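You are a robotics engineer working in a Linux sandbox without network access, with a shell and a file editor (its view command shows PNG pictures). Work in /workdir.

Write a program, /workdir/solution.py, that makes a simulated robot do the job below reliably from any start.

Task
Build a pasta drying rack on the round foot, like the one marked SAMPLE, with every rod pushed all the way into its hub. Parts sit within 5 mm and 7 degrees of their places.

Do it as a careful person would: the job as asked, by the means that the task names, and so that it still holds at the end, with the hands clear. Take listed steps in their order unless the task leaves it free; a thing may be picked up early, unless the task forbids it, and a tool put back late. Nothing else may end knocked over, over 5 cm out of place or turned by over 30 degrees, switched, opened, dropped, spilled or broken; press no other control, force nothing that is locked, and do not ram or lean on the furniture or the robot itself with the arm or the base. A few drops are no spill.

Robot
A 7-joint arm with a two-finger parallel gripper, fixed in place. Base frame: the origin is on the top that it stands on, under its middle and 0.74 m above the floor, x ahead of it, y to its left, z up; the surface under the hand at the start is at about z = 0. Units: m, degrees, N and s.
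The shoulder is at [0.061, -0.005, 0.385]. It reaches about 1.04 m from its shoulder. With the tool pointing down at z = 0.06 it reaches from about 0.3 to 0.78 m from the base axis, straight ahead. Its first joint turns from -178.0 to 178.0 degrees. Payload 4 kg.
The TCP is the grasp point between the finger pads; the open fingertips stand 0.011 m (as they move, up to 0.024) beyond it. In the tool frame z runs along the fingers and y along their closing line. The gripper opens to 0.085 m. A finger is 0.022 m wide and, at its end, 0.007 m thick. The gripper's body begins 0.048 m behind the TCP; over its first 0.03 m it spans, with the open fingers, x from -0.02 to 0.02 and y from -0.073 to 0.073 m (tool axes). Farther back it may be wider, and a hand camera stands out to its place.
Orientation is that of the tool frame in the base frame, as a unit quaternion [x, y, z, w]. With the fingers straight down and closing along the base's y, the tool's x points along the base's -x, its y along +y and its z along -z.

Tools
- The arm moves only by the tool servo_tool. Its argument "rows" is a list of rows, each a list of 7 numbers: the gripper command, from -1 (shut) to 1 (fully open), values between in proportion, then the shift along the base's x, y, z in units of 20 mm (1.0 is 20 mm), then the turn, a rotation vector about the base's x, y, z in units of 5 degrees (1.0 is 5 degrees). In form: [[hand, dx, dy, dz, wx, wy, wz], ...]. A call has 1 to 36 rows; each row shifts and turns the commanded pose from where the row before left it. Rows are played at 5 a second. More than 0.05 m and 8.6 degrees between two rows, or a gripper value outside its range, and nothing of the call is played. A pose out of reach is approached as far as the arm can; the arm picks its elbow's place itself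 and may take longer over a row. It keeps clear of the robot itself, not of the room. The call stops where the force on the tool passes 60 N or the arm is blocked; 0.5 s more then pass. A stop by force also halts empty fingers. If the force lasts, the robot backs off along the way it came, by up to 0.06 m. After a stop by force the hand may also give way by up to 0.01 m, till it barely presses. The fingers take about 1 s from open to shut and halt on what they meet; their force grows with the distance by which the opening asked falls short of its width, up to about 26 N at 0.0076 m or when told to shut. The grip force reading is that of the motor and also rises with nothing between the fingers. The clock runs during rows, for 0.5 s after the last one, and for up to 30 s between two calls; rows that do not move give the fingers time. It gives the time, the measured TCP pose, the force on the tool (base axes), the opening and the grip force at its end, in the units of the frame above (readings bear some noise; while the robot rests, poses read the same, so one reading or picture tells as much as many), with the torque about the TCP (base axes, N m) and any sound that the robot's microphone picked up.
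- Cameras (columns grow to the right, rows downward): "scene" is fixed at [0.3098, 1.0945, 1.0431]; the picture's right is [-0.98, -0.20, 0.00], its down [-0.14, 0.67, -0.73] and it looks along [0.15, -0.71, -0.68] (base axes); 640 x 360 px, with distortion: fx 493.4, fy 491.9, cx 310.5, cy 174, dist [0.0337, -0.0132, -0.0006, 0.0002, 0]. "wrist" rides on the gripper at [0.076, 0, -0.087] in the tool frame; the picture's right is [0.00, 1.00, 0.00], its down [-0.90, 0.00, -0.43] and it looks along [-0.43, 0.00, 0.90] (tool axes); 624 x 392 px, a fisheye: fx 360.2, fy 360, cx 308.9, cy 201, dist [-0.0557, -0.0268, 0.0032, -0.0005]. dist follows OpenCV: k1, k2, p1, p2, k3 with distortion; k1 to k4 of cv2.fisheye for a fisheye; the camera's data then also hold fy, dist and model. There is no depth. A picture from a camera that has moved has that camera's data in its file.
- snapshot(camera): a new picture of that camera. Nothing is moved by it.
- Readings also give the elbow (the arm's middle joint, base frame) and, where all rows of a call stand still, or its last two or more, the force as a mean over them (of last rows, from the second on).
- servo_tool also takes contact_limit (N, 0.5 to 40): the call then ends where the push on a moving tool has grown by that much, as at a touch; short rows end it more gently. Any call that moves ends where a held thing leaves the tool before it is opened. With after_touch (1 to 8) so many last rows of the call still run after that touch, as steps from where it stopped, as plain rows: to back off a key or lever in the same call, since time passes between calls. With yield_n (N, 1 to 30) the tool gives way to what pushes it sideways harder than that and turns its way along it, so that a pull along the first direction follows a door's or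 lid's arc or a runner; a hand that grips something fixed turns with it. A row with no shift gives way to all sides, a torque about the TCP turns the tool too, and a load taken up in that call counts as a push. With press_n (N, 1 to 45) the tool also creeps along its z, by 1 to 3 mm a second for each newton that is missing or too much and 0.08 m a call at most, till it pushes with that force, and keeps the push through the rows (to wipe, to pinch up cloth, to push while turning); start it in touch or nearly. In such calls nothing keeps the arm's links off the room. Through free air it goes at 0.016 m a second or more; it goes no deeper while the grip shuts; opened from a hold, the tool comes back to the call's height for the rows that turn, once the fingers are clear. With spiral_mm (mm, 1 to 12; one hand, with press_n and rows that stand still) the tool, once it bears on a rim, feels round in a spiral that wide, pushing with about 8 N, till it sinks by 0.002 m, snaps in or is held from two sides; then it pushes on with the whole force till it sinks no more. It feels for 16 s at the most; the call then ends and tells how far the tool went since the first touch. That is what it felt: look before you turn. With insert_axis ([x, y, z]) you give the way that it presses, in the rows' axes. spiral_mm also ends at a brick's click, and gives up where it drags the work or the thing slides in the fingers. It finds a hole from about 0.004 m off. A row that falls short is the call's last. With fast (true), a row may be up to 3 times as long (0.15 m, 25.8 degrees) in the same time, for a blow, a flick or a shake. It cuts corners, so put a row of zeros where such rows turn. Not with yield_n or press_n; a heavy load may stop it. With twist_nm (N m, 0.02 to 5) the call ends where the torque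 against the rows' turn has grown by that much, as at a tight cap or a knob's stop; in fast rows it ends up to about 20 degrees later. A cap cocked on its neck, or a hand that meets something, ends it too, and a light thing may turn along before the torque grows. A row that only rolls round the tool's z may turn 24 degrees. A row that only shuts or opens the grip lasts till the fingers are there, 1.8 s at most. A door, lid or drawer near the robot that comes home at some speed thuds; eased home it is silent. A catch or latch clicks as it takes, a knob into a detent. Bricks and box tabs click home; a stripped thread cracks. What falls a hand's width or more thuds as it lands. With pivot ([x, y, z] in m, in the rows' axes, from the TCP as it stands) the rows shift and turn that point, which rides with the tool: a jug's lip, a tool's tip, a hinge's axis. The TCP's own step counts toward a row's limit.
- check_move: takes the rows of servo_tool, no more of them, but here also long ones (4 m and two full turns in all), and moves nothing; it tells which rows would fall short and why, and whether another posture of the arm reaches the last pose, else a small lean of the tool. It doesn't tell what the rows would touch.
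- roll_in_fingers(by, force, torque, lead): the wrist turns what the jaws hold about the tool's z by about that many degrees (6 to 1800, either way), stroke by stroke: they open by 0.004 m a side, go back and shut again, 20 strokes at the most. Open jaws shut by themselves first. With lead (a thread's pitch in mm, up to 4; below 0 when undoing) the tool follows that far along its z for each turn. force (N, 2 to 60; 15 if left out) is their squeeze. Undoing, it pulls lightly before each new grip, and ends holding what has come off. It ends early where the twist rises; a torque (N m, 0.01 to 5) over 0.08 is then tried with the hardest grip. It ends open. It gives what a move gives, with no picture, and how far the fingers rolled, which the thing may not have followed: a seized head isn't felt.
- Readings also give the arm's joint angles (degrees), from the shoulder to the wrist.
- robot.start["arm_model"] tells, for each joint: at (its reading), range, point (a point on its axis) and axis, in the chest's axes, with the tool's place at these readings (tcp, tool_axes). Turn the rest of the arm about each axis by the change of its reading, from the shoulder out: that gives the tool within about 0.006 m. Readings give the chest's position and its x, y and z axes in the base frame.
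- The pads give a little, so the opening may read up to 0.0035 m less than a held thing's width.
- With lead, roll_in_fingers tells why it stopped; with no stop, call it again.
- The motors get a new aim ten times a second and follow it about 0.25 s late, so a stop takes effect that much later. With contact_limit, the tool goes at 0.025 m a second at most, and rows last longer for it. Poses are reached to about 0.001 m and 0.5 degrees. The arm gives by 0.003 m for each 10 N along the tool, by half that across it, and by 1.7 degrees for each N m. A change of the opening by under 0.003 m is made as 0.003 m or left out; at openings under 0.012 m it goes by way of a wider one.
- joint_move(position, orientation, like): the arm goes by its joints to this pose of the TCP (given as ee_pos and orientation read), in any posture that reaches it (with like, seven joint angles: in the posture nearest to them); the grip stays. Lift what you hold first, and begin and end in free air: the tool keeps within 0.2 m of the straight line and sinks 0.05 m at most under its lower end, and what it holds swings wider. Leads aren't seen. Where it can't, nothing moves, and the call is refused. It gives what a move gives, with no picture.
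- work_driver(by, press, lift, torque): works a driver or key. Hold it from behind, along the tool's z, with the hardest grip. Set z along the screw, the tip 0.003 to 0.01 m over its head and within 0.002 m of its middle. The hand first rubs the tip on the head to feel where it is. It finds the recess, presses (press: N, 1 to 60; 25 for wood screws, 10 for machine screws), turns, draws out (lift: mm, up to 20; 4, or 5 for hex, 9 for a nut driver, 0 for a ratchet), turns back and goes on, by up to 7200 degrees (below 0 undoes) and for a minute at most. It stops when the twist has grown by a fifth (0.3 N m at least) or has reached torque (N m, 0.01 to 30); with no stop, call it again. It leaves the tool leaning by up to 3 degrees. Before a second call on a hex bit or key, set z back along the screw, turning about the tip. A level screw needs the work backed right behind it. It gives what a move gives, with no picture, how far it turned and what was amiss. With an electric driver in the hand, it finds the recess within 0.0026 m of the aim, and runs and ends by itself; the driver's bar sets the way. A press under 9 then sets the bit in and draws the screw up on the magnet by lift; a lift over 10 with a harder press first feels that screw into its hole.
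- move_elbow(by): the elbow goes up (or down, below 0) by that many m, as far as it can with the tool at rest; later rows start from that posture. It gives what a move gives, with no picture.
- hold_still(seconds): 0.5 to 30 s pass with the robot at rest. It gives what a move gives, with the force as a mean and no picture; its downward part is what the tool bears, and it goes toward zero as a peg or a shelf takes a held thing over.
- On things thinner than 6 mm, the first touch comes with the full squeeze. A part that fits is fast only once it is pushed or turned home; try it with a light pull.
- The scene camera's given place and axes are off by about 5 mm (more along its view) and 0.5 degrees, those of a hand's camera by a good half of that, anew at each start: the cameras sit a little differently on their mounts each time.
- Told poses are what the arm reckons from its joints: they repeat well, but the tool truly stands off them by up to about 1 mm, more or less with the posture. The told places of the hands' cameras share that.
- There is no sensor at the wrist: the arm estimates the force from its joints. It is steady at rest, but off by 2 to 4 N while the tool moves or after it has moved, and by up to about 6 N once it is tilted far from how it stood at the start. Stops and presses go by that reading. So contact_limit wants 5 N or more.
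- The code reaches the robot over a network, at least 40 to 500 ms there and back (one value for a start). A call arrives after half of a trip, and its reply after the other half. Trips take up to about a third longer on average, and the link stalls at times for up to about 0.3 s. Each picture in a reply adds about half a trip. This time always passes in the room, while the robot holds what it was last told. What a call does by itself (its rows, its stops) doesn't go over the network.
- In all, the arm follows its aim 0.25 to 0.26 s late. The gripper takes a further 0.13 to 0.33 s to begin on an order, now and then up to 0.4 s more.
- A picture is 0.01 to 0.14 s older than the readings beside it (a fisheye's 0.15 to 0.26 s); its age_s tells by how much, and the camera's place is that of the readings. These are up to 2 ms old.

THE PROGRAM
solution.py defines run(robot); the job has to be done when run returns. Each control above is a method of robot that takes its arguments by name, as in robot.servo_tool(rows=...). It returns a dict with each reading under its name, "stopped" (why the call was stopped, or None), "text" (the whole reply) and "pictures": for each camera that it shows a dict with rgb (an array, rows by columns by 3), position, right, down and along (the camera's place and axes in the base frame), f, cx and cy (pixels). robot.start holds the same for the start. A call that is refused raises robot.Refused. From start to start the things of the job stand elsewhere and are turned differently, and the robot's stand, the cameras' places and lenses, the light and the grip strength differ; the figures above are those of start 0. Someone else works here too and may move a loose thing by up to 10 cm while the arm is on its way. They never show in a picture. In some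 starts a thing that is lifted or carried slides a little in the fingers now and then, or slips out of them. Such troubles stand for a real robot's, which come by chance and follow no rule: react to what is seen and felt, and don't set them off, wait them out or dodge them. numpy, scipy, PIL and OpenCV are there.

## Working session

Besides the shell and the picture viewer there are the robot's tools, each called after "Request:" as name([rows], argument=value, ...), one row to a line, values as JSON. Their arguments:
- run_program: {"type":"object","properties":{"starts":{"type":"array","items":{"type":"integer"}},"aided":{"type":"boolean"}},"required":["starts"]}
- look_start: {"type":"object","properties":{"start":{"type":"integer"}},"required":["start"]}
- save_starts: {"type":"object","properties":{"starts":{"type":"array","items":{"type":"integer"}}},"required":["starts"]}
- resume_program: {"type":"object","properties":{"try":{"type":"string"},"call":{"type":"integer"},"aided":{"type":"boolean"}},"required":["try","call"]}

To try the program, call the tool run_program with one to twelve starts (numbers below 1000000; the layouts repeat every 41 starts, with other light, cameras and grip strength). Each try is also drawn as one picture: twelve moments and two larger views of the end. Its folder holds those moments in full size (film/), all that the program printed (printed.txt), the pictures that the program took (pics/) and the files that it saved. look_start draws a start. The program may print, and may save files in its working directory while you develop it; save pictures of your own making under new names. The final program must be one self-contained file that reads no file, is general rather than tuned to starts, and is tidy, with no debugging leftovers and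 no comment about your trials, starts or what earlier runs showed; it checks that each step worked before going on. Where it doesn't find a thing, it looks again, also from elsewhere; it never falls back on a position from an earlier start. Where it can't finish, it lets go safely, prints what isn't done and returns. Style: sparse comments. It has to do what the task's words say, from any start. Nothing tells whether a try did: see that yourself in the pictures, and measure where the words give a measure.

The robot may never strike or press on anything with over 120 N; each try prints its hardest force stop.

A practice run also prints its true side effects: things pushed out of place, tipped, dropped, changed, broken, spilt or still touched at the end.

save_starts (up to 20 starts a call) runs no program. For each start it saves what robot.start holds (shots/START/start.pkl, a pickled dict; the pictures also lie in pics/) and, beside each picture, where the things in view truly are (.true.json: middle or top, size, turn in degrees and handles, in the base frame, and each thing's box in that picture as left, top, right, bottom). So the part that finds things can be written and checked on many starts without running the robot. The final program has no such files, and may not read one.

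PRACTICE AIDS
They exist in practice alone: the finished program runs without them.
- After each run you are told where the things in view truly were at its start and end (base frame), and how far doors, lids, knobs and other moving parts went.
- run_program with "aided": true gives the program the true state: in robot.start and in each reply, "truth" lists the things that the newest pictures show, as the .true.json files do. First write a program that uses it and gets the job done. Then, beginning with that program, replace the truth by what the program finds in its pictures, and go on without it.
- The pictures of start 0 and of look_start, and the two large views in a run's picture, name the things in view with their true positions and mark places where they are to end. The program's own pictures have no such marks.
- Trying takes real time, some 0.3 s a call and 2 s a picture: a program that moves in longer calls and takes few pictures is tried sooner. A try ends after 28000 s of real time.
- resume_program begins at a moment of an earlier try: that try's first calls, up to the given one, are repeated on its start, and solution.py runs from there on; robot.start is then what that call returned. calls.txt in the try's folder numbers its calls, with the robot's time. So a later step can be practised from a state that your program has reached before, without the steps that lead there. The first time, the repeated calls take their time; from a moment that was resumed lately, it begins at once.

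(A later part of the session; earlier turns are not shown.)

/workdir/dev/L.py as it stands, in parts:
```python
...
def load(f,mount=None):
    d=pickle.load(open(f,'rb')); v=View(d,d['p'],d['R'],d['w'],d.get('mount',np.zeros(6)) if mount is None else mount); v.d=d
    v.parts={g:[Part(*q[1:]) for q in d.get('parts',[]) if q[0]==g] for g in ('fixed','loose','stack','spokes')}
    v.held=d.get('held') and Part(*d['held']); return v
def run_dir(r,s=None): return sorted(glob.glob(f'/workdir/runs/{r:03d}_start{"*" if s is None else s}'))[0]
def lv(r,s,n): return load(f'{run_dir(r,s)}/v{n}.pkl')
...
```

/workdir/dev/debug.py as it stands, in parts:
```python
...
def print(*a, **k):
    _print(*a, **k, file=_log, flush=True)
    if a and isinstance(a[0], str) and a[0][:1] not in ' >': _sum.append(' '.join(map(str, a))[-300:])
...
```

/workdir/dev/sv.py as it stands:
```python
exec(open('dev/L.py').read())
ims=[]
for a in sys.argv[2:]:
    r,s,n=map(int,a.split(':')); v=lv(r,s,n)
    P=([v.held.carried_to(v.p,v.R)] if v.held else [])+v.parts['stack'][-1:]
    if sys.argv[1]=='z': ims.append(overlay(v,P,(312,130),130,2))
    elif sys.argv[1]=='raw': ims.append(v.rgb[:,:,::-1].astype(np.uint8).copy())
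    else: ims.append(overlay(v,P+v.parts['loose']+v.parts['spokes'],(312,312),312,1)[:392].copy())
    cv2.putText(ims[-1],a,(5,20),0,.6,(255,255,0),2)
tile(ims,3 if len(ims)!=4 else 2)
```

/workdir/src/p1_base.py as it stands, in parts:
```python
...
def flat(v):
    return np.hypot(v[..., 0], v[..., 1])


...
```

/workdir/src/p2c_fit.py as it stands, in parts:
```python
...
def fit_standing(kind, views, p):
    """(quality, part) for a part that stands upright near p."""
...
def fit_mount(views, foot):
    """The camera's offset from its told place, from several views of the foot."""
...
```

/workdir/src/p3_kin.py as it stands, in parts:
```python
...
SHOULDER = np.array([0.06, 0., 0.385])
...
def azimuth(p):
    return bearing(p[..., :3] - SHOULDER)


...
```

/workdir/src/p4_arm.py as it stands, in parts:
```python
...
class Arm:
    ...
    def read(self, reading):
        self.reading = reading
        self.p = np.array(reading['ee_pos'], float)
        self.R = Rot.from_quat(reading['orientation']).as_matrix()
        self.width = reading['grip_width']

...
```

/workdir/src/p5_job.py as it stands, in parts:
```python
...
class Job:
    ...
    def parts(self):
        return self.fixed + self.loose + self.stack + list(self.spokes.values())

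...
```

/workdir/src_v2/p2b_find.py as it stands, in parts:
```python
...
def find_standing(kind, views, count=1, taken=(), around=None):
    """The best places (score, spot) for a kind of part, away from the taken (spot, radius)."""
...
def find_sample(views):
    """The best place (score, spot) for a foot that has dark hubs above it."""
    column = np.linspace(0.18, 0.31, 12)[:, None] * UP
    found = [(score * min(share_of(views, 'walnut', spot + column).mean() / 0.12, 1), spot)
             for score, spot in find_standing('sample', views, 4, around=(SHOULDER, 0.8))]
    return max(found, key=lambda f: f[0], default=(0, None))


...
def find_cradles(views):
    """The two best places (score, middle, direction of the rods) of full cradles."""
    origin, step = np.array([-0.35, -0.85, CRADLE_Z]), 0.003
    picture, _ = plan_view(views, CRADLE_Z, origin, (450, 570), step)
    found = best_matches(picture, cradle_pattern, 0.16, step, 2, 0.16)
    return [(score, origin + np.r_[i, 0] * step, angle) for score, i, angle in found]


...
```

View /workdir/pics/a.png

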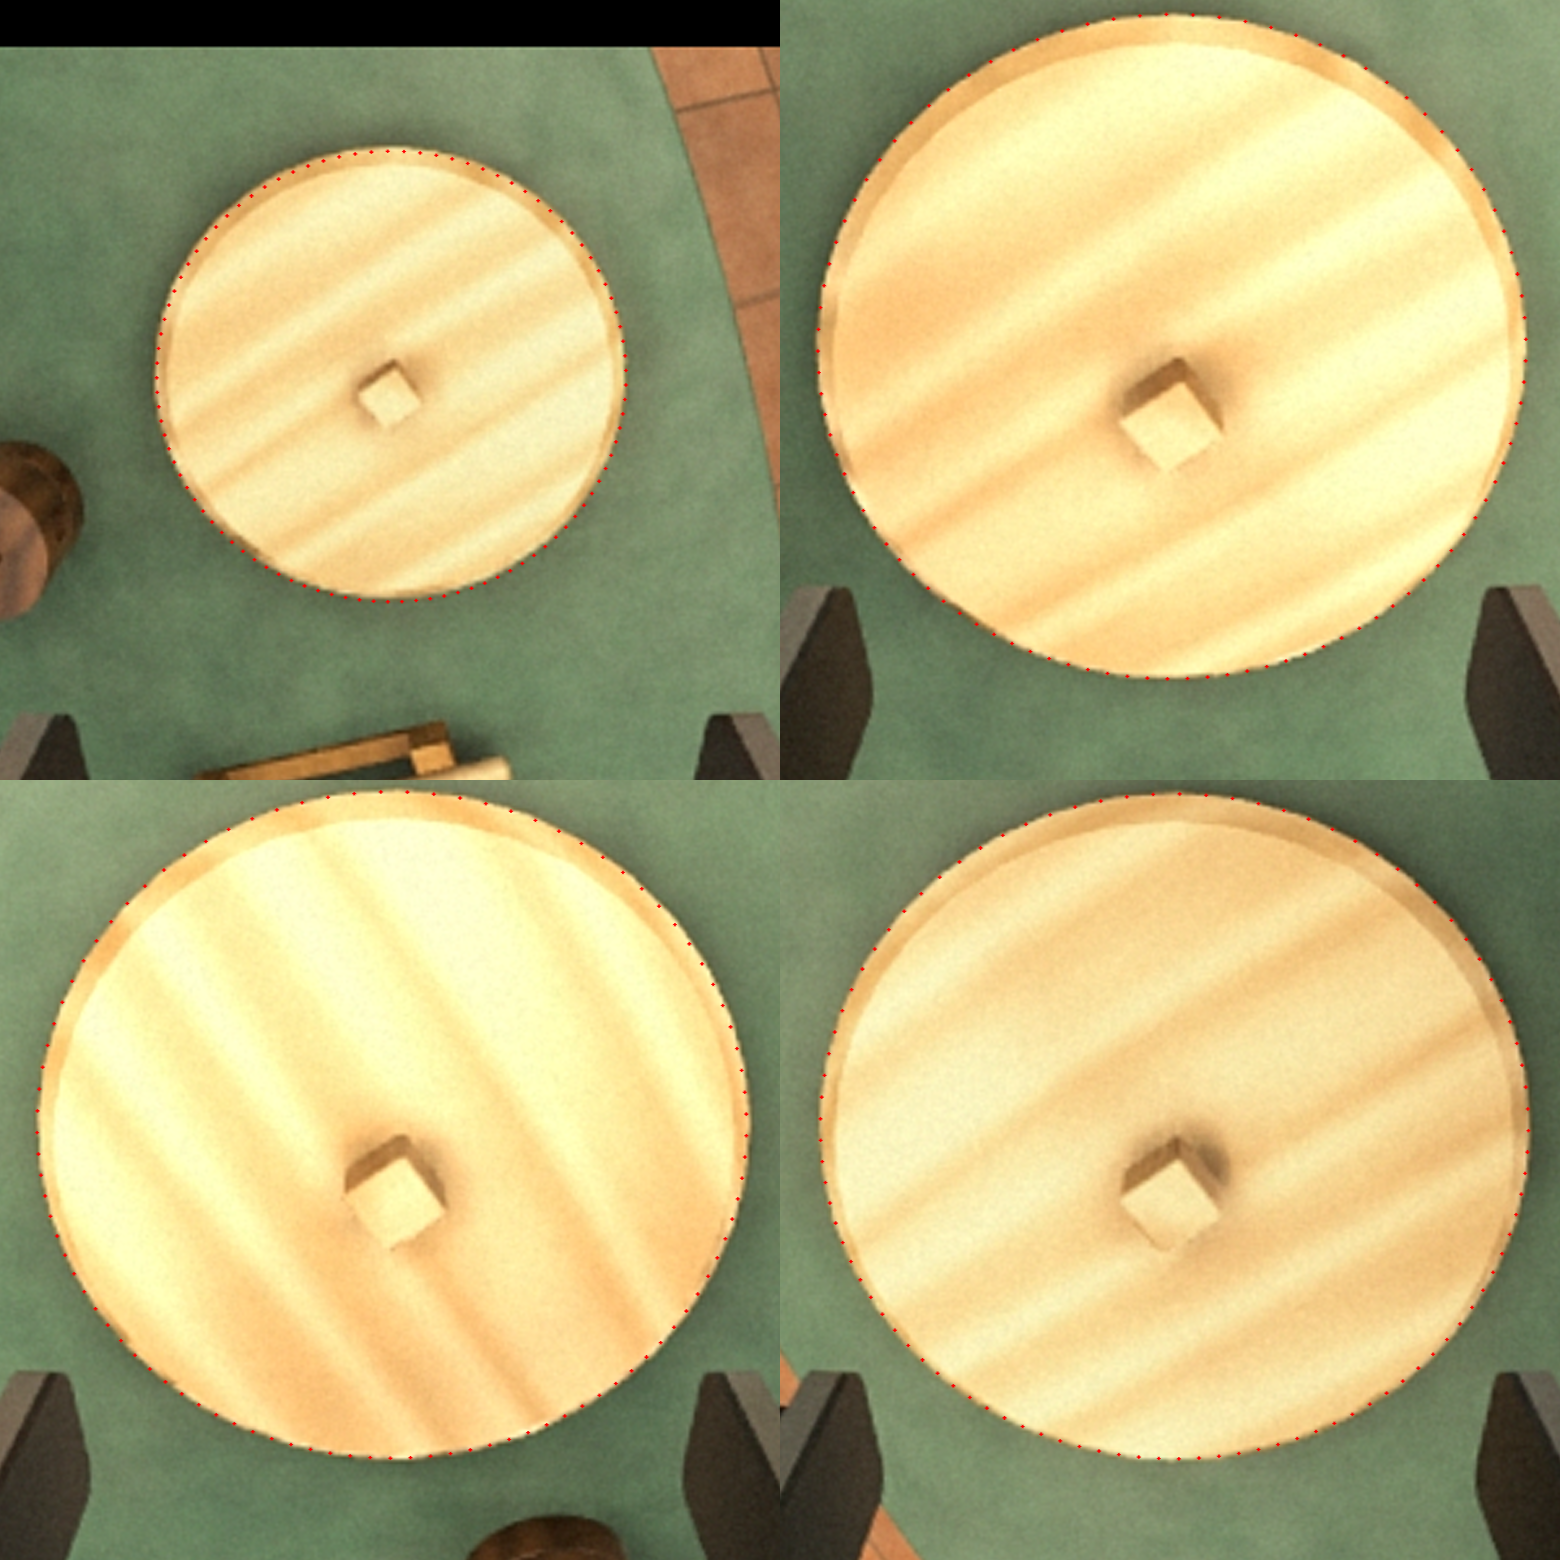

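```bash
cd /workdir && cat > dev/t5.py <<'E'
exec(open('dev/L.py').read())
def find6(r,s):
    out=[]; n=7; D=run_dir(r,s)
    Z=[]
    for n in range(0,90):
        if not os.path.exists(f'{D}/v{n}.pkl'): break
        d=pickle.load(open(f'{D}/v{n}.pkl','rb'))
        if d['mount'].any(): break
        Z.append(d['p'][2])
    return [n for n in range(len(Z)-5) if np.allclose(Z[n:n+6],[.24,.12,.12,.12,.24,.24],atol=.03)]
for r,s in [(38,24)]+[(38,k) for k in (16,17,19,21,22,23)]+[(37,k) for k in (4,7,8,11,12,15)]:
  for n0 in find6(r,s)[:4]:
    V=[lv(r,s,n) for n in range(n0,n0+6)]
    foot=[p for p in V[0].parts['loose'] if p.kind=='foot'][0]
    q,m=fit_mount(V,foot)
    P=np.array([fit_standing('foot',[v],foot.p)[1].p for v in V])
    print(r,s,n0,'q%.2f'%q,(m*[1e3,1e3,1e3,1,1,1]).round(2),'age',[v.lens.get('age_s') for v in V[:2]],((P-P.mean(0))[:,:2]*1e3).round(1).tolist())
E
python dev/t5.py; sed -n 20,50p runs/038_start24/calls.txt | tr '\n' ';'; python -c "
import pickle;d=pickle.load(open('/workdir/runs/038_start24/v9.pkl','rb'));print([k for k in d])"
```

```text
38 24 9 q0.47 [-0.06  0.6  -4.4  -0.08 -0.19 -0.07] age [0.218, 0.24] [[-0.8, 1.1], [0.0, -0.3], [0.5, -0.7], [0.2, -0.3], [-0.1, 0.1], [0.2, -0.0]]
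38 24 18 q0.41 [ 0.96  1.15 -3.69 -0.1  -0.04 -0.01] age [0.23, 0.221] [[-0.6, 0.7], [0.7, -0.7], [0.2, -1.3], [0.0, 0.2], [-0.3, 0.9], [0.0, 0.3]]
38 24 27 q0.42 [-0.34 -0.53 -4.01  0.15 -0.29 -0.1 ] age [0.227, 0.241] [[-0.5, 1.5], [-0.1, -1.5], [0.5, -0.4], [0.5, -0.2], [-0.9, 0.5], [0.4, 0.0]]
38 24 37 q0.41 [ 0.64  0.63 -4.72  0.02 -0.03 -0.08] age [0.228, 0.217] [[-0.5, 0.8], [-0.3, 0.2], [0.6, -1.6], [0.8, -0.2], [-0.1, 0.7], [-0.5, 0.2]]
38 16 9 q0.97 [ 1.16 -1.24 -4.72  0.31 -0.03  0.  ] age [0.189, 0.181] [[-0.0, -0.3], [-0.0, 0.2], [-0.1, 0.1], [-0.1, 0.1], [0.2, -0.2], [0.1, 0.0]]
38 17 8 q0.99 [ 2.1   0.21  1.46  0.06 -0.02  0.03] age [0.239, 0.226] [[-0.1, -0.2], [-0.0, 0.2], [0.1, 0.1], [-0.1, 0.0], [-0.0, -0.1], [0.1, -0.1]]
38 19 8 q0.98 [ 0.87  0.9  -1.25  0.1  -0.25 -0.1 ] age [0.199, 0.208] [[-0.2, 0.3], [0.0, -0.2], [0.2, -0.1], [0.0, -0.1], [-0.1, 0.1], [-0.0, -0.0]]
38 21 26 q1.00 [ 1.4   1.02  2.2   0.18 -0.17 -0.05] age [0.186, 0.195] [[0.2, -0.3], [-0.1, 0.3], [-0.2, 0.1], [-0.2, 0.0], [0.3, -0.4], [-0.0, 0.2]]
38 22 8 q0.95 [-2.07  2.18  1.81  0.26 -0.14 -0.1 ] age [0.256, 0.256] [[-0.0, 0.0], [-0.1, -0.3], [0.1, 0.0], [-0.0, -0.0], [0.0, 0.1], [0.1, 0.1]]
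38 23 9 q1.00 [ 0.33  1.53 -1.69  0.44 -0.07 -0.04] age [0.192, 0.197] [[-0.0, 0.1], [0.1, -0.0], [0.1, -0.1], [0.1, -0.1], [-0.2, -0.1], [0.1, 0.2]]
37 4 8 q0.96 [ 0.84 -0.38 -0.41  0.06 -0.19 -0.08] age [0.209, 0.22] [[-0.1, 0.1], [0.0, -0.0], [-0.0, 0.0], [0.2, -0.2], [-0.1, -0.0], [-0.1, 0.1]]
37 7 8 q0.97 [ 0.72  1.96  2.4  -0.1  -0.2  -0.09] age [0.224, 0.239] [[-0.2, 0.1], [0.0, 0.1], [0.1, -0.2], [0.2, 0.1], [-0.0, -0.0], [-0.1, -0.1]]
37 8 8 q0.94 [-1.97  1.89 -1.21  0.28  0.01 -0.02] age [0.237, 0.242] [[-0.2, -0.2], [-0.1, -0.1], [0.4, 0.4], [-0.1, -0.1], [-0.3, -0.2], [0.2, 0.2]]
37 11 8 q0.76 [ 0.76  0.6  -0.43 -0.15 -0.29 -0.12] age [0.166, 0.171] [[0.4, 0.7], [-0.2, -0.2], [-0.1, -0.8], [-0.1, -0.3], [0.0, 0.3], [-0.0, 0.2]]
37 12 14 q0.99 [-1.23  0.41 -2.94  0.09 -0.17 -0.1 ] age [0.221, 0.21] [[0.3, -0.0], [-0.3, 0.1], [-0.0, -0.0], [-0.2, -0.1], [0.4, -0.1], [-0.2, 0.1]]
37 15 8 q0.88 [-0.03 -1.63 -0.95  0.38  0.03  0.01] age [0.227, 0.257] [[-0.3, 0.2], [-0.0, -0.2], [0.1, -0.2], [0.2, 0.6], [-0.0, -0.2], [0.0, -0.2]]
20 48.5 s servo_tool;21 48.7 s snapshot;22 51.6 s servo_tool;23 51.7 s snapshot;24 53.8 s servo_tool;25 55.2 s move_elbow;26 55.3 s snapshot;27 57.1 s servo_tool;28 57.2 s snapshot;29 60.9 s servo_tool;30 60.9 s snapshot;31 64.6 s servo_tool;32 66.0 s move_elbow;33 66.1 s snapshot;34 67.9 s servo_tool;35 68.0 s snapshot;36 71.6 s servo_tool;37 71.7 s snapshot;38 71.9 s snapshot;39 74.1 s servo_tool;40 75.7 s servo_tool;41 75.8 s snapshot;42 78.7 s servo_tool;43 78.8 s snapshot;44 81.0 s servo_tool;45 81.0 s snapshot;46 82.8 s servo_tool;47 82.9 s snapshot;48 86.5 s servo_tool;49 86.6 s snapshot;50 90.2 s servo_tool;['position', 'right', 'down', 'along', 'f', 'cx', 'cy', 'fy', 'dist', 'model', 'age_s', 'rgb', 'p', 'R', 'w', 'mount', 'q', 'truth',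 'parts', 'keys', 'cradled', 'span', 'slots', 'middle', 'call', 'held']
```

```bash
cd /workdir && cat > dev/t5.py <<'E'
exec(open('dev/L.py').read())
for r,s in [(38,k) for k in (20,21,24,16,17,19,22,23)]+[(37,k) for k in (4,7,8,11,12,15)]+[(32,k) for k in (1,2,5,9,13,37)]+[(28,k) for k in (0,3,18,39)]:
  for N in (7,12)[:1+(s in (20,21,12))]:
    V=[lv(r,s,n) for n in range(N)]
    cr=find_cradles(V); sc,spot=find_sample(V); mid=np.mean([azimuth(c[1]) for c in cr])
    raw=find_standing('sample', V, 4, around=(SHOULDER, 0.8))
    print(r,s,N,'cradles',[round(float(c[0]),2) for c in cr],'mid %.0f'%mid,'sample %.2f'%sc,spot,'rel az %.0f reach %.2f'%(azimuth(spot)-mid,flat(spot-SHOULDER)),[(round(float(a),2),b[:2].round(2).tolist()) for a,b in raw[:3]])
E
python dev/t5.py; python dev/sv.py raw 038:20:11 038:20:10 038:20:2 038:20:16 038:21:11 038:21:10
```

```text
38 20 7 cradles [0.86, 0.85] mid 40 sample 0.17 [0.7995 0.0451 0.    ] rel az -36 reach 0.74 [(0.15, [0.35, 0.28]), (0.17, [0.8, 0.05]), (0.12, [0.63, 0.24])]
38 20 12 cradles [0.86, 0.86] mid 40 sample 0.15 [ 0.853  -0.0158  0.    ] rel az -41 reach 0.79 [(0.22, [0.04, 0.1]), (0.16, [0.3, 0.26]), (0.15, [0.85, -0.02])]
38 21 7 cradles [0.85, 0.84] mid 37 sample 0.00 [0.461  0.1405 0.    ] rel az -17 reach 0.42 [(0.25, [0.46, 0.14]), (0.19, [0.26, -0.28]), (0.12, [0.41, 0.62])]
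38 21 12 cradles [0.85, 0.84] mid 37 sample 0.07 [0.7423 0.258  0.    ] rel az -16 reach 0.73 [(0.35, [0.26, -0.28]), (0.13, [0.02, 0.1]), (0.11, [0.41, 0.62])]
38 24 7 cradles [0.85, 0.85] mid 22 sample 0.38 [ 0.3265 -0.3555  0.    ] rel az -75 reach 0.44 [(0.38, [0.33, -0.36]), (0.12, [0.41, 0.71]), (0.12, [0.48, 0.55])]
38 16 7 cradles [0.82, 0.81] mid 29 sample 0.40 [ 0.541  -0.3397  0.    ] rel az -64 reach 0.59 [(0.4, [0.54, -0.34]), (0.28, [0.49, 0.16]), (0.13, [-0.09, 0.68])]
38 17 7 cradles [0.85, 0.83] mid -27 sample 0.32 [ 0.0664 -0.5862  0.    ] rel az -62 reach 0.59 [(0.32, [0.07, -0.59]), (0.12, [0.76, -0.3]), (0.12, [0.76, -0.06])]
38 19 7 cradles [0.81, 0.81] mid 4 sample 0.28 [ 0.3216 -0.4309  0.    ] rel az -63 reach 0.50 [(0.28, [0.32, -0.43]), (0.17, [0.5, -0.1]), (0.12, [0.81, -0.06])]
38 22 7 cradles [0.85, 0.83] mid 34 sample 0.31 [ 0.3993 -0.1417  0.    ] rel az -57 reach 0.37 [(0.31, [0.4, -0.14]), (0.14, [0.81, 0.23]), (0.14, [0.6, 0.21])]
38 23 7 cradles [0.82, 0.78] mid -24 sample 0.41 [-0.0675 -0.4275  0.    ] rel az -82 reach 0.45 [(0.41, [-0.07, -0.43]), (0.17, [0.57, -0.39]), (0.13, [0.68, 0.27])]
37 4 7 cradles [0.84, 0.83] mid 19 sample 0.43 [ 0.295  -0.2745  0.    ] rel az -68 reach 0.36 [(0.43, [0.3, -0.27]), (0.16, [0.11, -0.24]), (0.13, [0.64, 0.32])]
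37 7 7 cradles [0.81, 0.81] mid -5 sample 0.38 [ 0.1985 -0.3395  0.    ] rel az -62 reach 0.37 [(0.38, [0.2, -0.34]), (0.23, [0.52, -0.02]), (0.12, [0.8, -0.2])]
37 8 7 cradles [0.84, 0.82] mid 43 sample 0.33 [ 0.4003 -0.2553  0.    ] rel az -80 reach 0.43 [(0.31, [0.39, 0.23]), (0.33, [0.4, -0.26]), (0.13, [0.24, 0.76])]
37 11 7 cradles [0.78, 0.75] mid 0 sample 0.50 [ 0.4615 -0.585   0.    ] rel az -56 reach 0.71 [(0.5, [0.46, -0.58]), (0.15, [0.61, -0.08]), (0.13, [0.86, -0.05])]
37 12 7 cradles [0.85, 0.84] mid 13 sample 0.00 [ 0.1803 -0.381   0.    ] rel az -85 reach 0.40 [(0.34, [0.18, -0.38]), (0.19, [0.45, 0.09]), (0.14, [0.61, 0.23])]
37 12 12 cradles [0.85, 0.84] mid 13 sample 0.45 [ 0.1756 -0.378   0.    ] rel az -86 reach 0.40 [(0.45, [0.18, -0.38]), (0.13, [0.61, 0.23]), (0.17, [0.45, 0.09])]
37 15 7 cradles [0.85, 0.83] mid 39 sample 0.50 [ 0.3835 -0.291   0.    ] rel az -81 reach 0.44 [(0.5, [0.38, -0.29]), (0.46, [0.43, 0.25]), (0.14, [-0.49, 0.56])]
32 1 7 cradles [0.81, 0.8] mid -1 sample 0.36 [ 0.1038 -0.3705  0.    ] rel az -82 reach 0.37 [(0.36, [0.1, -0.37]), (0.12, [0.75, -0.25]), (0.11, [0.73, 0.11])]
32 2 7 cradles [0.84, 0.83] mid -8 sample 0.38 [ 0.1789 -0.3581  0.    ] rel az -64 reach 0.38 [(0.38, [0.18, -0.36]), (0.14, [0.72, 0.06]), (0.12, [0.48, 0.23])]
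32 5 7 cradles [0.84, 0.79] mid 32 sample 0.45 [ 0.322 -0.246  0.   ] rel az -76 reach 0.36 [(0.61, [0.28, 0.11]), (0.45, [0.32, -0.25]), (0.16, [0.16, -0.25])]
32 9 7 cradles [0.84, 0.83] mid 54 sample 0.34 [ 0.4805 -0.119   0.    ] rel az -70 reach 0.44 [(0.35, [0.33, 0.32]), (0.34, [0.48, -0.12]), (0.12, [0.72, 0.41])]
32 13 7 cradles [0.83, 0.8] mid -8 sample 0.51 [ 0.4795 -0.6427  0.    ] rel az -49 reach 0.77 [(0.51, [0.48, -0.64]), (0.17, [0.86, -0.07]), (0.15, [0.69, 0.08])]
32 37 7 cradles [0.83, 0.8] mid 43 sample 0.49 [ 0.4698 -0.3131  0.    ] rel az -80 reach 0.52 [(0.49, [0.47, -0.31]), (0.25, [0.42, 0.16]), (0.12, [0.09, 0.78])]
28 0 7 cradles [0.85, 0.82] mid 22 sample 0.36 [ 0.5035 -0.2742  0.    ] rel az -54 reach 0.52 [(0.36, [0.5, -0.27]), (0.14, [0.85, 0.13]), (0.12, [0.27, 0.6])]
28 3 7 cradles [0.84, 0.82] mid -1 sample 0.40 [ 0.1978 -0.3753  0.    ] rel az -68 reach 0.40 [(0.4, [0.2, -0.38]), (0.17, [0.44, -0.03]), (0.12, [0.7, 0.46])]
28 18 7 cradles [0.81, 0.79] mid 60 sample 0.26 [ 0.4278 -0.084   0.    ] rel az -72 reach 0.38 [(0.26, [0.43, -0.08]), (0.24, [0.32, 0.39]), (0.13, [0.34, 0.64])]
28 39 7 cradles [0.84, 0.82] mid 41 sample 0.42 [ 0.4885 -0.2827  0.    ] rel az -75 reach 0.51 [(0.62, [0.23, 0.17]), (0.42, [0.49, -0.28]), (0.12, [0.09, 0.78])]
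```

View /workdir/pics/a.png

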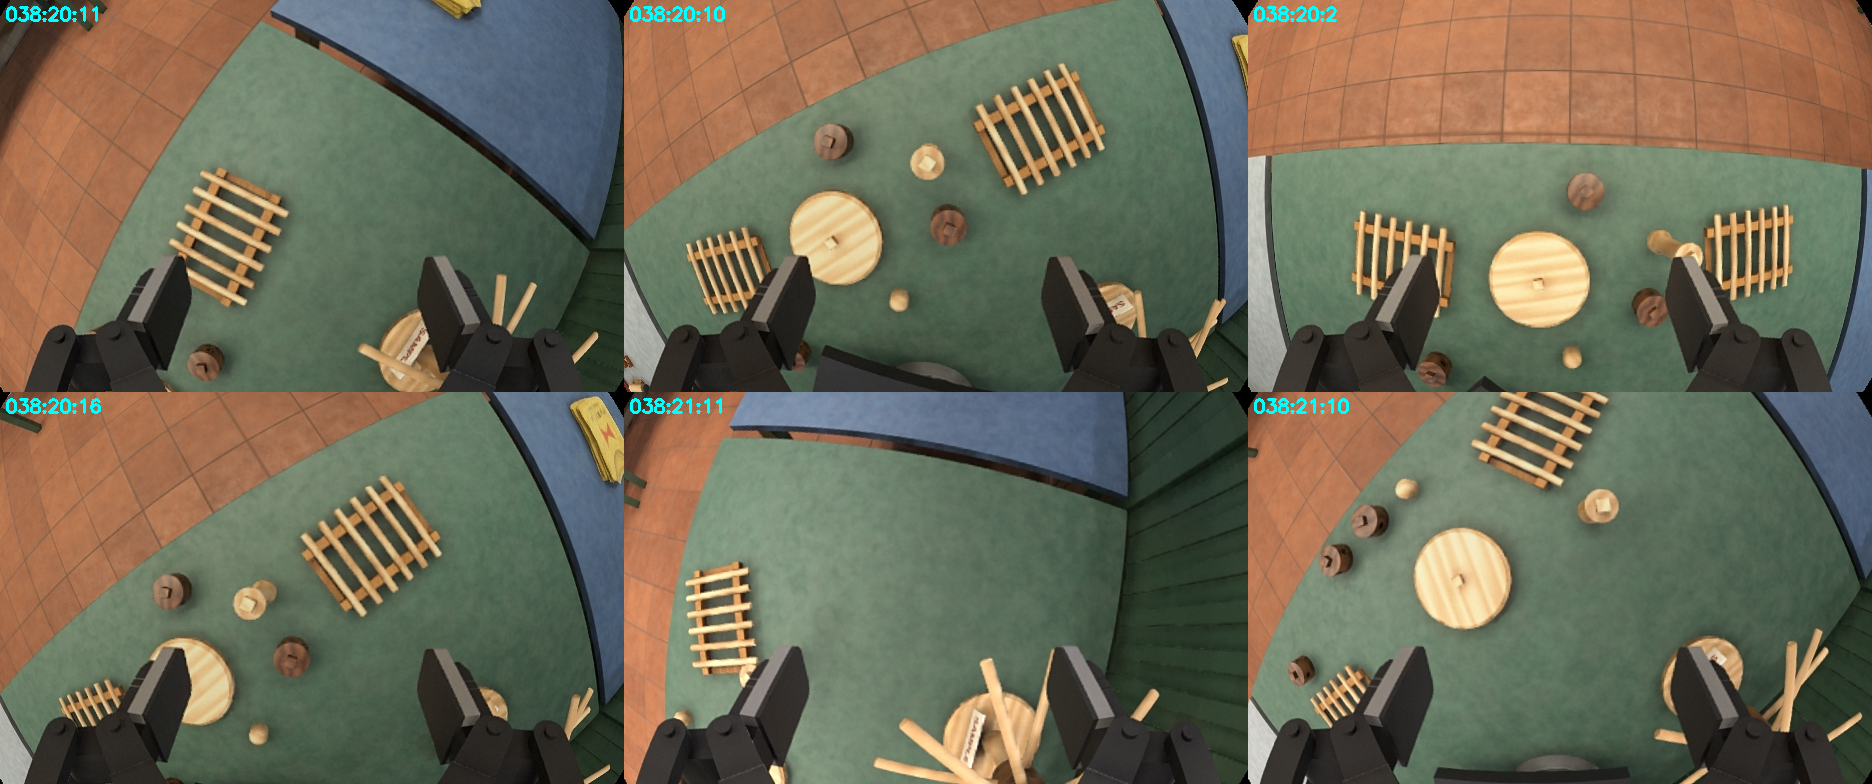

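```bash
cd /workdir && grep -nE "^>|^Set|play False" runs/038_start17/log.txt | cut -c1-200 | head -90
```

```text
1:> survey t=0
2:> take_stock t=41
13:> place_foot t=95
20:> clear_site t=115
21:> shift hub[ 390.4 -152.3   -0. ]y54.2 [ 0.28 -0.18  0.  ] t=115
24:Setback: the fingers missed the hub.
25:> recover t=127
26:> on_rack hub[ 390.1 -152.    -0. ]y57.3 t=129
27:> check_rack t=129
29:> seek hub [ 0.3901 -0.152   0.023 ] t=137
30:> identify hub [ 0.3901 -0.152   0.023 ] t=137
33:> clear_site t=159
34:> add_part post t=159
46:> straighten t=189
49:> add_part hub t=196
61:> straighten t=227
64:> add_rod [2,0] t=234
83:> add_rod [2,2] t=280
102:> add_rod [2,1] t=328
120:> add_rod [2,3] t=372
138:> add_part hub t=419
152:> straighten t=459
155:> add_rod [3,0] t=465
175:> add_rod [3,2] t=517
194:> add_rod [3,1] t=564
212:> add_rod [3,3] t=610
231:> add_part hub t=660
243:> straighten t=693
246:> add_rod [4,0] t=700
264:> add_rod [4,2] t=746
282:> add_rod [4,1] t=792
300:> add_rod [4,3] t=838
322:> add_part knob t=900
333:    play False stopped in row 10: the force on the tool changed b miss [ 0.8 -0.1 16.3] pose [-76.4   0.2   0. ] F [0.3, -0.5, 1.9] [-26.7, 34.2, 0.5, 67.5, -0.2, 77.9, -49.1]
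334:    play False stopped in row 11: the force on the tool changed b miss [-0.2  0.2 16.5] pose [-72.4   0.2   0. ] F [0.4, -0.1, 2.2] [-27.0, 34.1, -0.1, 67.7, 0.2, 77.8, -45.7]
335:    play False stopped in row 11: the force on the tool changed b miss [ 0.2 -0.5 16.3] pose [-68.4   0.2   0. ] F [-0.6, -0.1, 1.0] [-27.6, 34.2, -0.9, 67.6, 0.4, 77.7, -41.6]
336:    play False stopped in row 11: the force on the tool changed b miss [ 0.4  0.1 16.4] pose [-64.4   0.2   0. ] F [0.0, 0.1, 1.2] [-27.6, 34.3, -1.4, 67.4, 1.2, 78.0, -38.1]
337:    play False stopped in row 11: the force on the tool changed b miss [ 0.2 -0.1 16.2] pose [-60.4   0.2   0. ] F [0.7, 0.1, 2.6] [-28.1, 34.7, -2.1, 66.8, 1.3, 78.6, -34.6]
338:    play False stopped in row 11: the force on the tool changed b miss [-0.3  0.7 16.1] pose [-56.4   0.2   0. ] F [0.1, -0.2, 2.4] [-28.5, 34.2, -3.0, 67.8, 1.8, 77.7, -30.3]
339:    play False stopped in row 12: the force on the tool changed b miss [ 0.4 -0.8 15.8] pose [-52.4   0.2   0. ] F [1.0, -0.3, 1.4] [-29.0, 34.5, -3.5, 67.3, 2.0, 77.9, -27.0]
340:    play False stopped in row 11: the force on the tool changed b miss [ 0.   0.7 15.8] pose [-48.4   0.2   0. ] F [0.1, 0.4, 1.3] [-29.0, 34.5, -4.2, 67.2, 2.8, 78.2, -23.2]
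341:    play False stopped in row 11: the force on the tool changed b miss [ 0.1  0.1 15.1] pose [-44.4   0.2   0. ] F [0.3, -0.5, 1.3] [-29.8, 34.4, -5.0, 67.6, 2.7, 77.7, -19.5]
342:    play False stopped in row 11: the force on the tool changed b miss [ 0.9 -0.1 14.9] pose [-40.4   0.2   0. ] F [0.9, 0.3, 1.7] [-30.0, 35.0, -5.6, 66.7, 3.3, 78.5, -15.5]
343:    play False stopped in row 12: the force on the tool changed b miss [-0.2  0.1 14.8] pose [-36.4   0.2   0. ] F [0.3, -0.4, 2.2] [-30.4, 34.6, -6.3, 67.6, 3.7, 77.7, -12.0]
344:    play False stopped in row 12: the force on the tool changed b miss [ 0.9 -0.1 14.1] pose [-32.4   0.2   0. ] F [0.4, -0.4, 1.5] [-30.8, 34.8, -7.0, 67.3, 4.1, 77.9, -8.1]
345:    play False stopped in row 14: the force on the tool changed b miss [-0.1 -0.1 10.6] pose [-28.4   0.2   0. ] F [0.5, -0.5, 2.4] [-31.2, 34.8, -7.7, 68.0, 4.4, 77.2, -4.4]
349:> straighten t=1014
352:> press_down knob[ 545.4 -246.3  314.9]y-0.0 t=1022
353:    play False None miss [ 0.6 -1.1 19.6] pose [-28.4   0.    0. ] F [-1.9, 0.7, 28.3] [-30.9, 33.6, -7.0, 66.0, 3.8, 79.7, -3.7]
354:    play False stopped in row 5: the held thing left the tool; th miss [ -0.4   0.1 -16.3] pose [-28.4   0.    0. ] F [-0.1, 0.5, 1.4] [-30.5, 33.9, -6.7, 61.8, 3.6, 84.8, -3.6]
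356:> check_rack t=1036
378:> add_rod [3,2] t=1084
379:> seek rod t=1084
380:> identify rod [-0.0847 -0.5146  0.    ] t=1113
382:> identify rod [0.5066 0.0111 0.    ] t=1132
387:Setback: a rod is not where it was.
388:> recover t=1175
389:> on_rack rod[ 546.4 -335.3    0. ]y0.0 t=1178
390:> on_rack rod[ 590.5 -325.5    0. ]y0.0 t=1178
391:> on_rack rod[513.4  16.6   3.1]y118.4 t=1178
392:> check_rack t=1178
406:> seek rod [0.5134 0.0166 0.0031] t=1199
407:> identify rod [0.5134 0.0166 0.0031] t=1199
410:> seek rod [ 0.5905 -0.3255  0.    ] t=1224
411:> identify rod [ 0.5905 -0.3255  0.    ] t=1224
414:> identify rod [-0.1029 -0.4895  0.    ] t=1310
419:> identify rod [ 0.3593 -0.5473  0.    ] t=1347
422:> seek rod [ 0.5464 -0.3353  0.    ] t=1377
423:> identify rod [ 0.5464 -0.3353  0.    ] t=1377
425:> identify rod [-0.1025 -0.4879  0.    ] t=1422
430:> add_rod [3,2] t=1458
433:Setback: a rod is not where it was.
434:> recover t=1484
435:> on_rack rod[525.7  -3.9   5.4]y118.0 t=1487
436:> check_rack t=1487
439:Setback: the rack was not found again.
440:> recover t=1499
441:> on_rack rod[525.7  -3.9   5.4]y118.0 t=1502
442:> check_rack t=1502
445:Setback: the rack was not found again.
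446:> recover t=1509
447:> on_rack rod[525.7  -3.9   5.4]y118.0 t=1512
448:> check_rack t=1512
451:Setback: the rack was not found again.
452:> recover t=1521
453:> on_rack rod[525.7  -3.9   5.4]y118.0 t=1524
454:> check_rack t=1524
457:Setback: the rack was not found again.
458:> recover t=1532
459:> on_rack rod[525.7  -3.9   5.4]y118.0 t=1535
```

View /workdir/runs/038_start17/film.png

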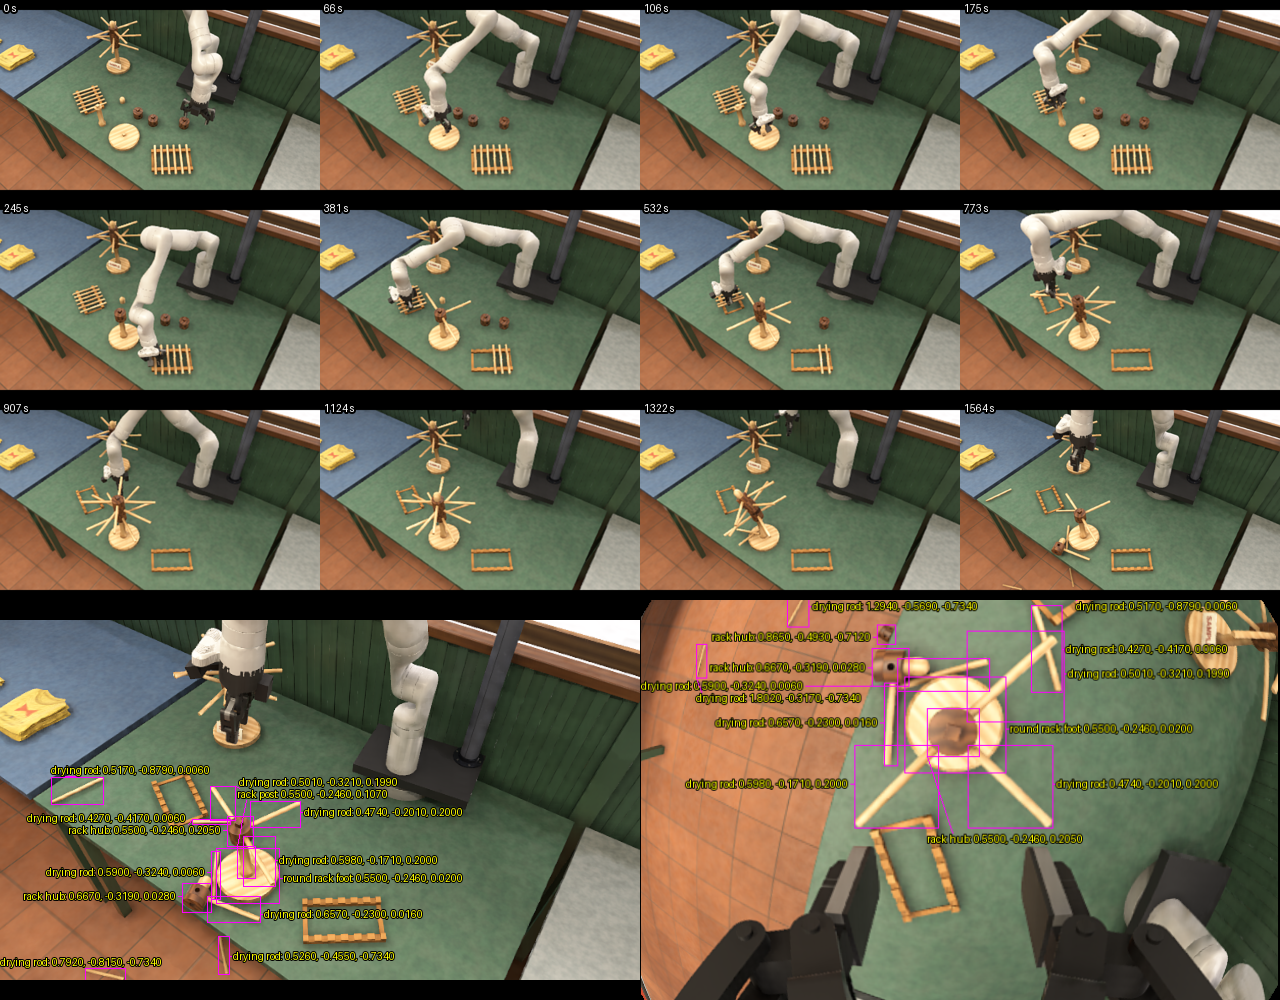

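```bash
cd /workdir && sed -n '21,24p;345,405p' runs/038_start17/log.txt | cut -c1-200; grep -B4 "fingers missed" runs/038_start19/log.txt runs/038_start21/log.txt | cut -c1-200
```

```text
> shift hub[ 390.4 -152.3   -0. ]y54.2 [ 0.28 -0.18  0.  ] t=115
      m [v21] q0.94 hub[ 390.3 -152.    -0. ]y-0.0 d[-0.1  0.3 -0. ] tilt 0.0
    play True None miss [ 0.1  0.2 -0.3] pose [ -2.7 -15.    0. ] F [0.4, 0.5, 2.0] 
Setback: the fingers missed the hub.
    play False stopped in row 14: the force on the tool changed b miss [-0.1 -0.1 10.6] pose [-28.4   0.2   0. ] F [0.5, -0.5, 2.4] [-31.2, 34.8, -7.7, 68.0, 4.4, 77.2, -4.4]
    play True None miss [ 0.5 -0.3 10.2] pose [-28.4   0.2   0. ] F [0.1, -0.2, 16.0] 
      m [v123] q1.00 knob[ 546.2 -246.1  315. ]y-28.3 ax[-0.023  0.01   1.   ] d[-1.7  1.1  2.8] tilt 1.3
  feel v123 -> True knob[-2.4 -0.6 29.6]y0.1 ax[-0.02   0.003 -1.   ] lp=-1.2
> straighten t=1014
  let_go -> knob[ 545.3 -246.3  316. ]y-28.3 ax[-0.014  0.004  1.   ] pose=[  0.548  -0.247   0.416 -28.353   0.171   0.   ] q=[-30.4, 33.8, -7.1, 58.2, 4.2, 88.1, -3.9]
      m [v124] q0.68 knob[ 545.4 -246.3  314.9]y-0.0 d[0.1 0.  2.4] tilt 0.0
> press_down knob[ 545.4 -246.3  314.9]y-0.0 t=1022
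    play False None miss [ 0.6 -1.1 19.6] pose [-28.4   0.    0. ] F [-1.9, 0.7, 28.3] [-30.9, 33.6, -7.0, 66.0, 3.8, 79.7, -3.7]
    play False stopped in row 5: the held thing left the tool; th miss [ -0.4   0.1 -16.3] pose [-28.4   0.    0. ] F [-0.1, 0.5, 1.4] [-30.5, 33.9, -6.7, 61.8, 3.6, 84.8, -3.6]
      m [v125] q0.64 knob[ 545.9 -246.5  309.9]y-0.0 d[ 0.6 -0.2 -2.6] tilt 0.0
> check_rack t=1036
      m [v126,v127] q0.95 knob[ 547.2 -247.   312.5]y147.6 d[ 1.9 -0.7 -0. ] tilt 0.0
    fit_spoke rod[ 596.5 -172.7  203.5]y-122.2 [v126,v127] -> [0.8367,rod[ 599.5 -175.6  200.4]y-125.6] (array([-0.58, -0.81,  0.04]), np.float64(-0.8))
    fit_spoke rod[ 502.6 -321.6  203.5]y57.8 [v126,v127] -> [1.0000,rod[ 497.1 -319.1  200.1]y52.9] (array([0.6 , 0.8 , 0.05]), np.float64(0.9))
    fit_spoke rod[ 475.2 -200.2  203.5]y-32.2 [v126,v127] -> [1.0000,rod[ 476.3 -195.1  199.9]y-36.2] (array([ 0.81, -0.59,  0.05]), np.float64(1.7))
    fit_spoke rod[ 624.  -294.1  203.5]y147.8 [v126,v127] -> [0.9574,rod[ 618.5 -296.1  200.9]y143.8] (array([-0.81,  0.59,  0.04]), np.float64(-3.6))
    fit_spoke rod[ 552.6 -159.4  249.5]y-92.2 [v126,v127] -> [0.8333,rod[ 550.9 -159.6  246.4]y-90.8] (array([-0.01, -1.  ,  0.04]), np.float64(-0.3))
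    fit_spoke rod[ 545.9 -335.2  249.5]y87.8 [v126,v127] -> [0.3061,rod[ 544.  -326.9  247.5]y85.7] (array([0.07, 1.  , 0.03]), np.float64(-8.3))
      m [v128,v129] q0.92 knob[ 547.7 -247.1  312.5]y147.6 d[ 0.5 -0.1 -0. ] tilt 0.0
    fit_spoke rod[ 546.4 -335.3  249.5]y87.8 [v128,v129] -> [0.2292,rod[ 544.7 -340.3  244.9]y86.7] (array([0.06, 1.  , 0.06]), np.float64(5.0))
    fit_spoke rod[ 461.8 -244.   249.5]y-2.2 [v126,v127] -> [1.0000,rod[ 458.1 -241.   245.3]y-4.4] (array([ 1.  , -0.08,  0.06]), np.float64(3.8))
      m [v130,v131] q0.91 knob[ 547.3 -247.3  312.5]y147.6 d[-0.4 -0.2 -0. ] tilt 0.0
    fit_spoke rod[ 461.5 -244.2  249.5]y-2.2 [v130,v131] -> [0.9592,rod[ 459.1 -241.3  245.7]y-4.5] (array([ 1.  , -0.08,  0.05]), np.float64(2.4))
    fit_spoke rod[ 637.3 -250.9  249.5]y177.8 [v126,v127] -> [1.0000,rod[ 633.9 -254.1  246.9]y175.0] (array([-1.  ,  0.09,  0.04]), np.float64(-3.3))
    fit_spoke rod[ 508.4 -169.6  295.5]y-62.4 [v126,v127] -> [1.0000,rod[ 510.5 -167.8  292.2]y-64.5] (array([ 0.43, -0.9 ,  0.05]), np.float64(0.7))
    fit_spoke rod[ 590.1 -325.5  295.5]y117.6 [v126,v127] -> [0.4255,rod[ 590.7 -330.9  290.9]y116.1] (array([-0.44,  0.9 ,  0.06]), np.float64(5.0))
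      m [v132,v133] q0.95 knob[ 547.7 -247.2  312.5]y147.6 d[0.4 0.  0. ] tilt 0.0
    fit_spoke rod[ 590.5 -325.5  295.5]y117.6 [v132,v133] -> [0.2041,rod[ 584.2 -316.1  293.8]y116.5] (array([-0.45,  0.89,  0.03]), np.float64(-11.2))
    fit_spoke rod[ 471.7 -288.4  295.5]y27.6 [v126,v127] -> [1.0000,rod[ 466.6 -284.4  291.6]y23.0] (array([0.92, 0.39, 0.05]), np.float64(2.7))
      m [v134,v135] q0.95 knob[ 547.5 -247.3  312.5]y147.6 d[-0.2 -0.1 -0. ] tilt 0.0
    fit_spoke rod[ 471.5 -288.4  295.5]y27.6 [v134,v135] -> [1.0000,rod[ 467.2 -284.2  291.8]y23.1] (array([0.92, 0.39, 0.05]), np.float64(1.9))
    fit_spoke rod[ 627.4 -206.8  295.5]y-152.4 [v126,v127] -> [0.8085,rod[ 625.9 -209.3  292.8]y-153.6] (array([-0.9 , -0.44,  0.04]), np.float64(-2.5))
> add_rod [3,2] t=1084
> seek rod t=1084
> identify rod [-0.0847 -0.5146  0.    ] t=1113
    fit_fallen rod [v143,v144] [-0.0847 -0.5146  0.    ] -> [0.2222,rod[ -31.2 -587.7   19.9]y86.8] (array([0.06, 0.99, 0.1 ]), '')
> identify rod [0.5066 0.0111 0.    ] t=1132
    fit_fallen rod [v145,v146] [0.5066 0.0111 0.    ] -> [0.7959,rod[593.2  70.2  17.7]y119.9] (array([-0.49,  0.86,  0.14]), '')
    fit_fallen rod [v147,v148] [0.5932 0.0702 0.    ] -> [0.9016,rod[513.4  16.6   3.1]y118.4] (array([-0.47,  0.88, -0.01]), '')
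    elbow 0.042 [-22.1, 57.1, -38.5] [-8.9, 50.8, -15.2] None
      m [v149] q0.45 rod[510.2  19.3   3.1]y118.6 d[-3.2  2.7  0. ] tilt 0.2
Setback: a rod is not where it was.
> recover t=1175
> on_rack rod[ 546.4 -335.3    0. ]y0.0 t=1178
> on_rack rod[ 590.5 -325.5    0. ]y0.0 t=1178
> on_rack rod[513.4  16.6   3.1]y118.4 t=1178
> check_rack t=1178
      m [v151,v152] q0.95 knob[ 547.3 -247.3  312.5]y147.6 d[-0.1  0.  -0. ] tilt 0.0
    fit_spoke rod[ 596.7 -173.   203.5]y-122.2 [v151,v152] -> [0.8750,rod[ 599.4 -176.9  200.6]y-125.9] (array([-0.59, -0.81,  0.04]), np.float64(-1.8))
    fit_spoke rod[ 502.8 -321.9  203.5]y57.8 [v151,v152] -> [1.0000,rod[ 497.4 -319.5  200.1]y53.0] (array([0.6 , 0.8 , 0.05]), np.float64(0.9))
    fit_spoke rod[ 475.3 -200.5  203.5]y-32.2 [v151,v152] -> [1.0000,rod[ 476.2 -195.1  199.8]y-36.2] (array([ 0.81, -0.59,  0.05]), np.float64(2.1))
    fit_spoke rod[ 624.2 -294.4  203.5]y147.8 [v151,v152] -> [0.7660,rod[ 618.8 -296.8  200.9]y143.6] (array([-0.8 ,  0.59,  0.04]), np.float64(-3.2))
    fit_spoke rod[ 552.8 -159.7  249.5]y-92.2 [v151,v152] -> [0.7708,rod[ 551.  -159.7  246.3]y-90.7] (array([-0.01, -1.  ,  0.05]), np.float64(-0.1))
    fit_spoke rod[ 461.5 -244.3  249.5]y-2.2 [v151,v152] -> [1.0000,rod[ 459.  -241.3  245.7]y-4.4] (array([ 1.  , -0.08,  0.05]), np.float64(2.6))
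      m [v153,v154] q0.93 knob[ 547.2 -247.1  312.5]y147.6 d[-0.1  0.2 -0. ] tilt 0.0
    fit_spoke rod[ 461.3 -244.1  249.5]y-2.2 [v153,v154] -> [1.0000,rod[ 459.2 -241.1  245.8]y-4.5] (array([ 1.  , -0.08,  0.05]), np.float64(2.2))
    fit_spoke rod[ 637.2 -250.8  249.5]y177.8 [v151,v152] -> [1.0000,rod[ 633.9 -254.2  246.9]y174.8] (array([-1.  ,  0.09,  0.04]), np.float64(-3.1))
    fit_spoke rod[ 508.3 -169.5  295.5]y-62.4 [v151,v152] -> [1.0000,rod[ 510.7 -168.3  292.3]y-64.5] (array([ 0.43, -0.9 ,  0.05]), np.float64(-0.1))
    fit_spoke rod[ 471.2 -288.2  295.5]y27.6 [v151,v152] -> [1.0000,rod[ 467.4 -284.2  291.9]y23.3] (array([0.92, 0.4 , 0.05]), np.float64(1.5))
    fit_spoke rod[ 627.1 -206.6  295.5]y-152.4 [v151,v152] -> [0.8936,rod[ 626.2 -209.2  292.7]y-153.9] (array([-0.9 , -0.44,  0.04]), np.float64(-2.1))
runs/038_start19/log.txt-    fit_spoke rod[ 585.4 -109.9  249.5]y156.0 [v96] -> [1.0000,rod[ 586.2 -110.4  246.1]y155.9] (array([-0.91,  0.41,  0.05]), np.float64(0.9))
runs/038_start19/log.txt-> add_part hub t=640
runs/038_start19/log.txt-      m [v97] q0.96 hub[603.4 143.7  -0. ]y-0.0 d[ 0.3  0.2 -0. ] tilt 0.0
runs/038_start19/log.txt-    play True None miss [ 0.6 -0.3 -0.5] pose [11.3 -7.5  0. ] F [-0.1, 1.2, -0.3] 
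runs/038_start19/log.txt:Setback: the fingers missed the hub.
--
runs/038_start21/log.txt-      m [v36] q0.92 hub[283.4 541.6  -0. ]y-0.0 d[ 0.4 -3.4 -0. ] tilt 0.0
runs/038_start21/log.txt-> place_foot t=179
runs/038_start21/log.txt-      m [v37] q0.91 foot[458.6 135.2   0. ]y-0.0 d[-0.1  0.1 -0. ] tilt 0.0
runs/038_start21/log.txt-    play True None miss [-0.2 -0.1 -0.1] pose [20.7 -7.5  0. ] F [-0.3, 0.0, 0.6] 
runs/038_start21/log.txt:Setback: the fingers missed the foot.
```

```bash
cd /workdir && python - <<'E'
exec(open('dev/L.py').read())
for r,s,n in ((38,17,22),(38,19,98),(38,21,38)): print(lv(r,s,n).opening)
E
python dev/sv.py o 038:17:126 038:17:127 038:17:128 038:17:129 038:17:22 038:21:38
```

```text
0.0
0.0
0.0
```

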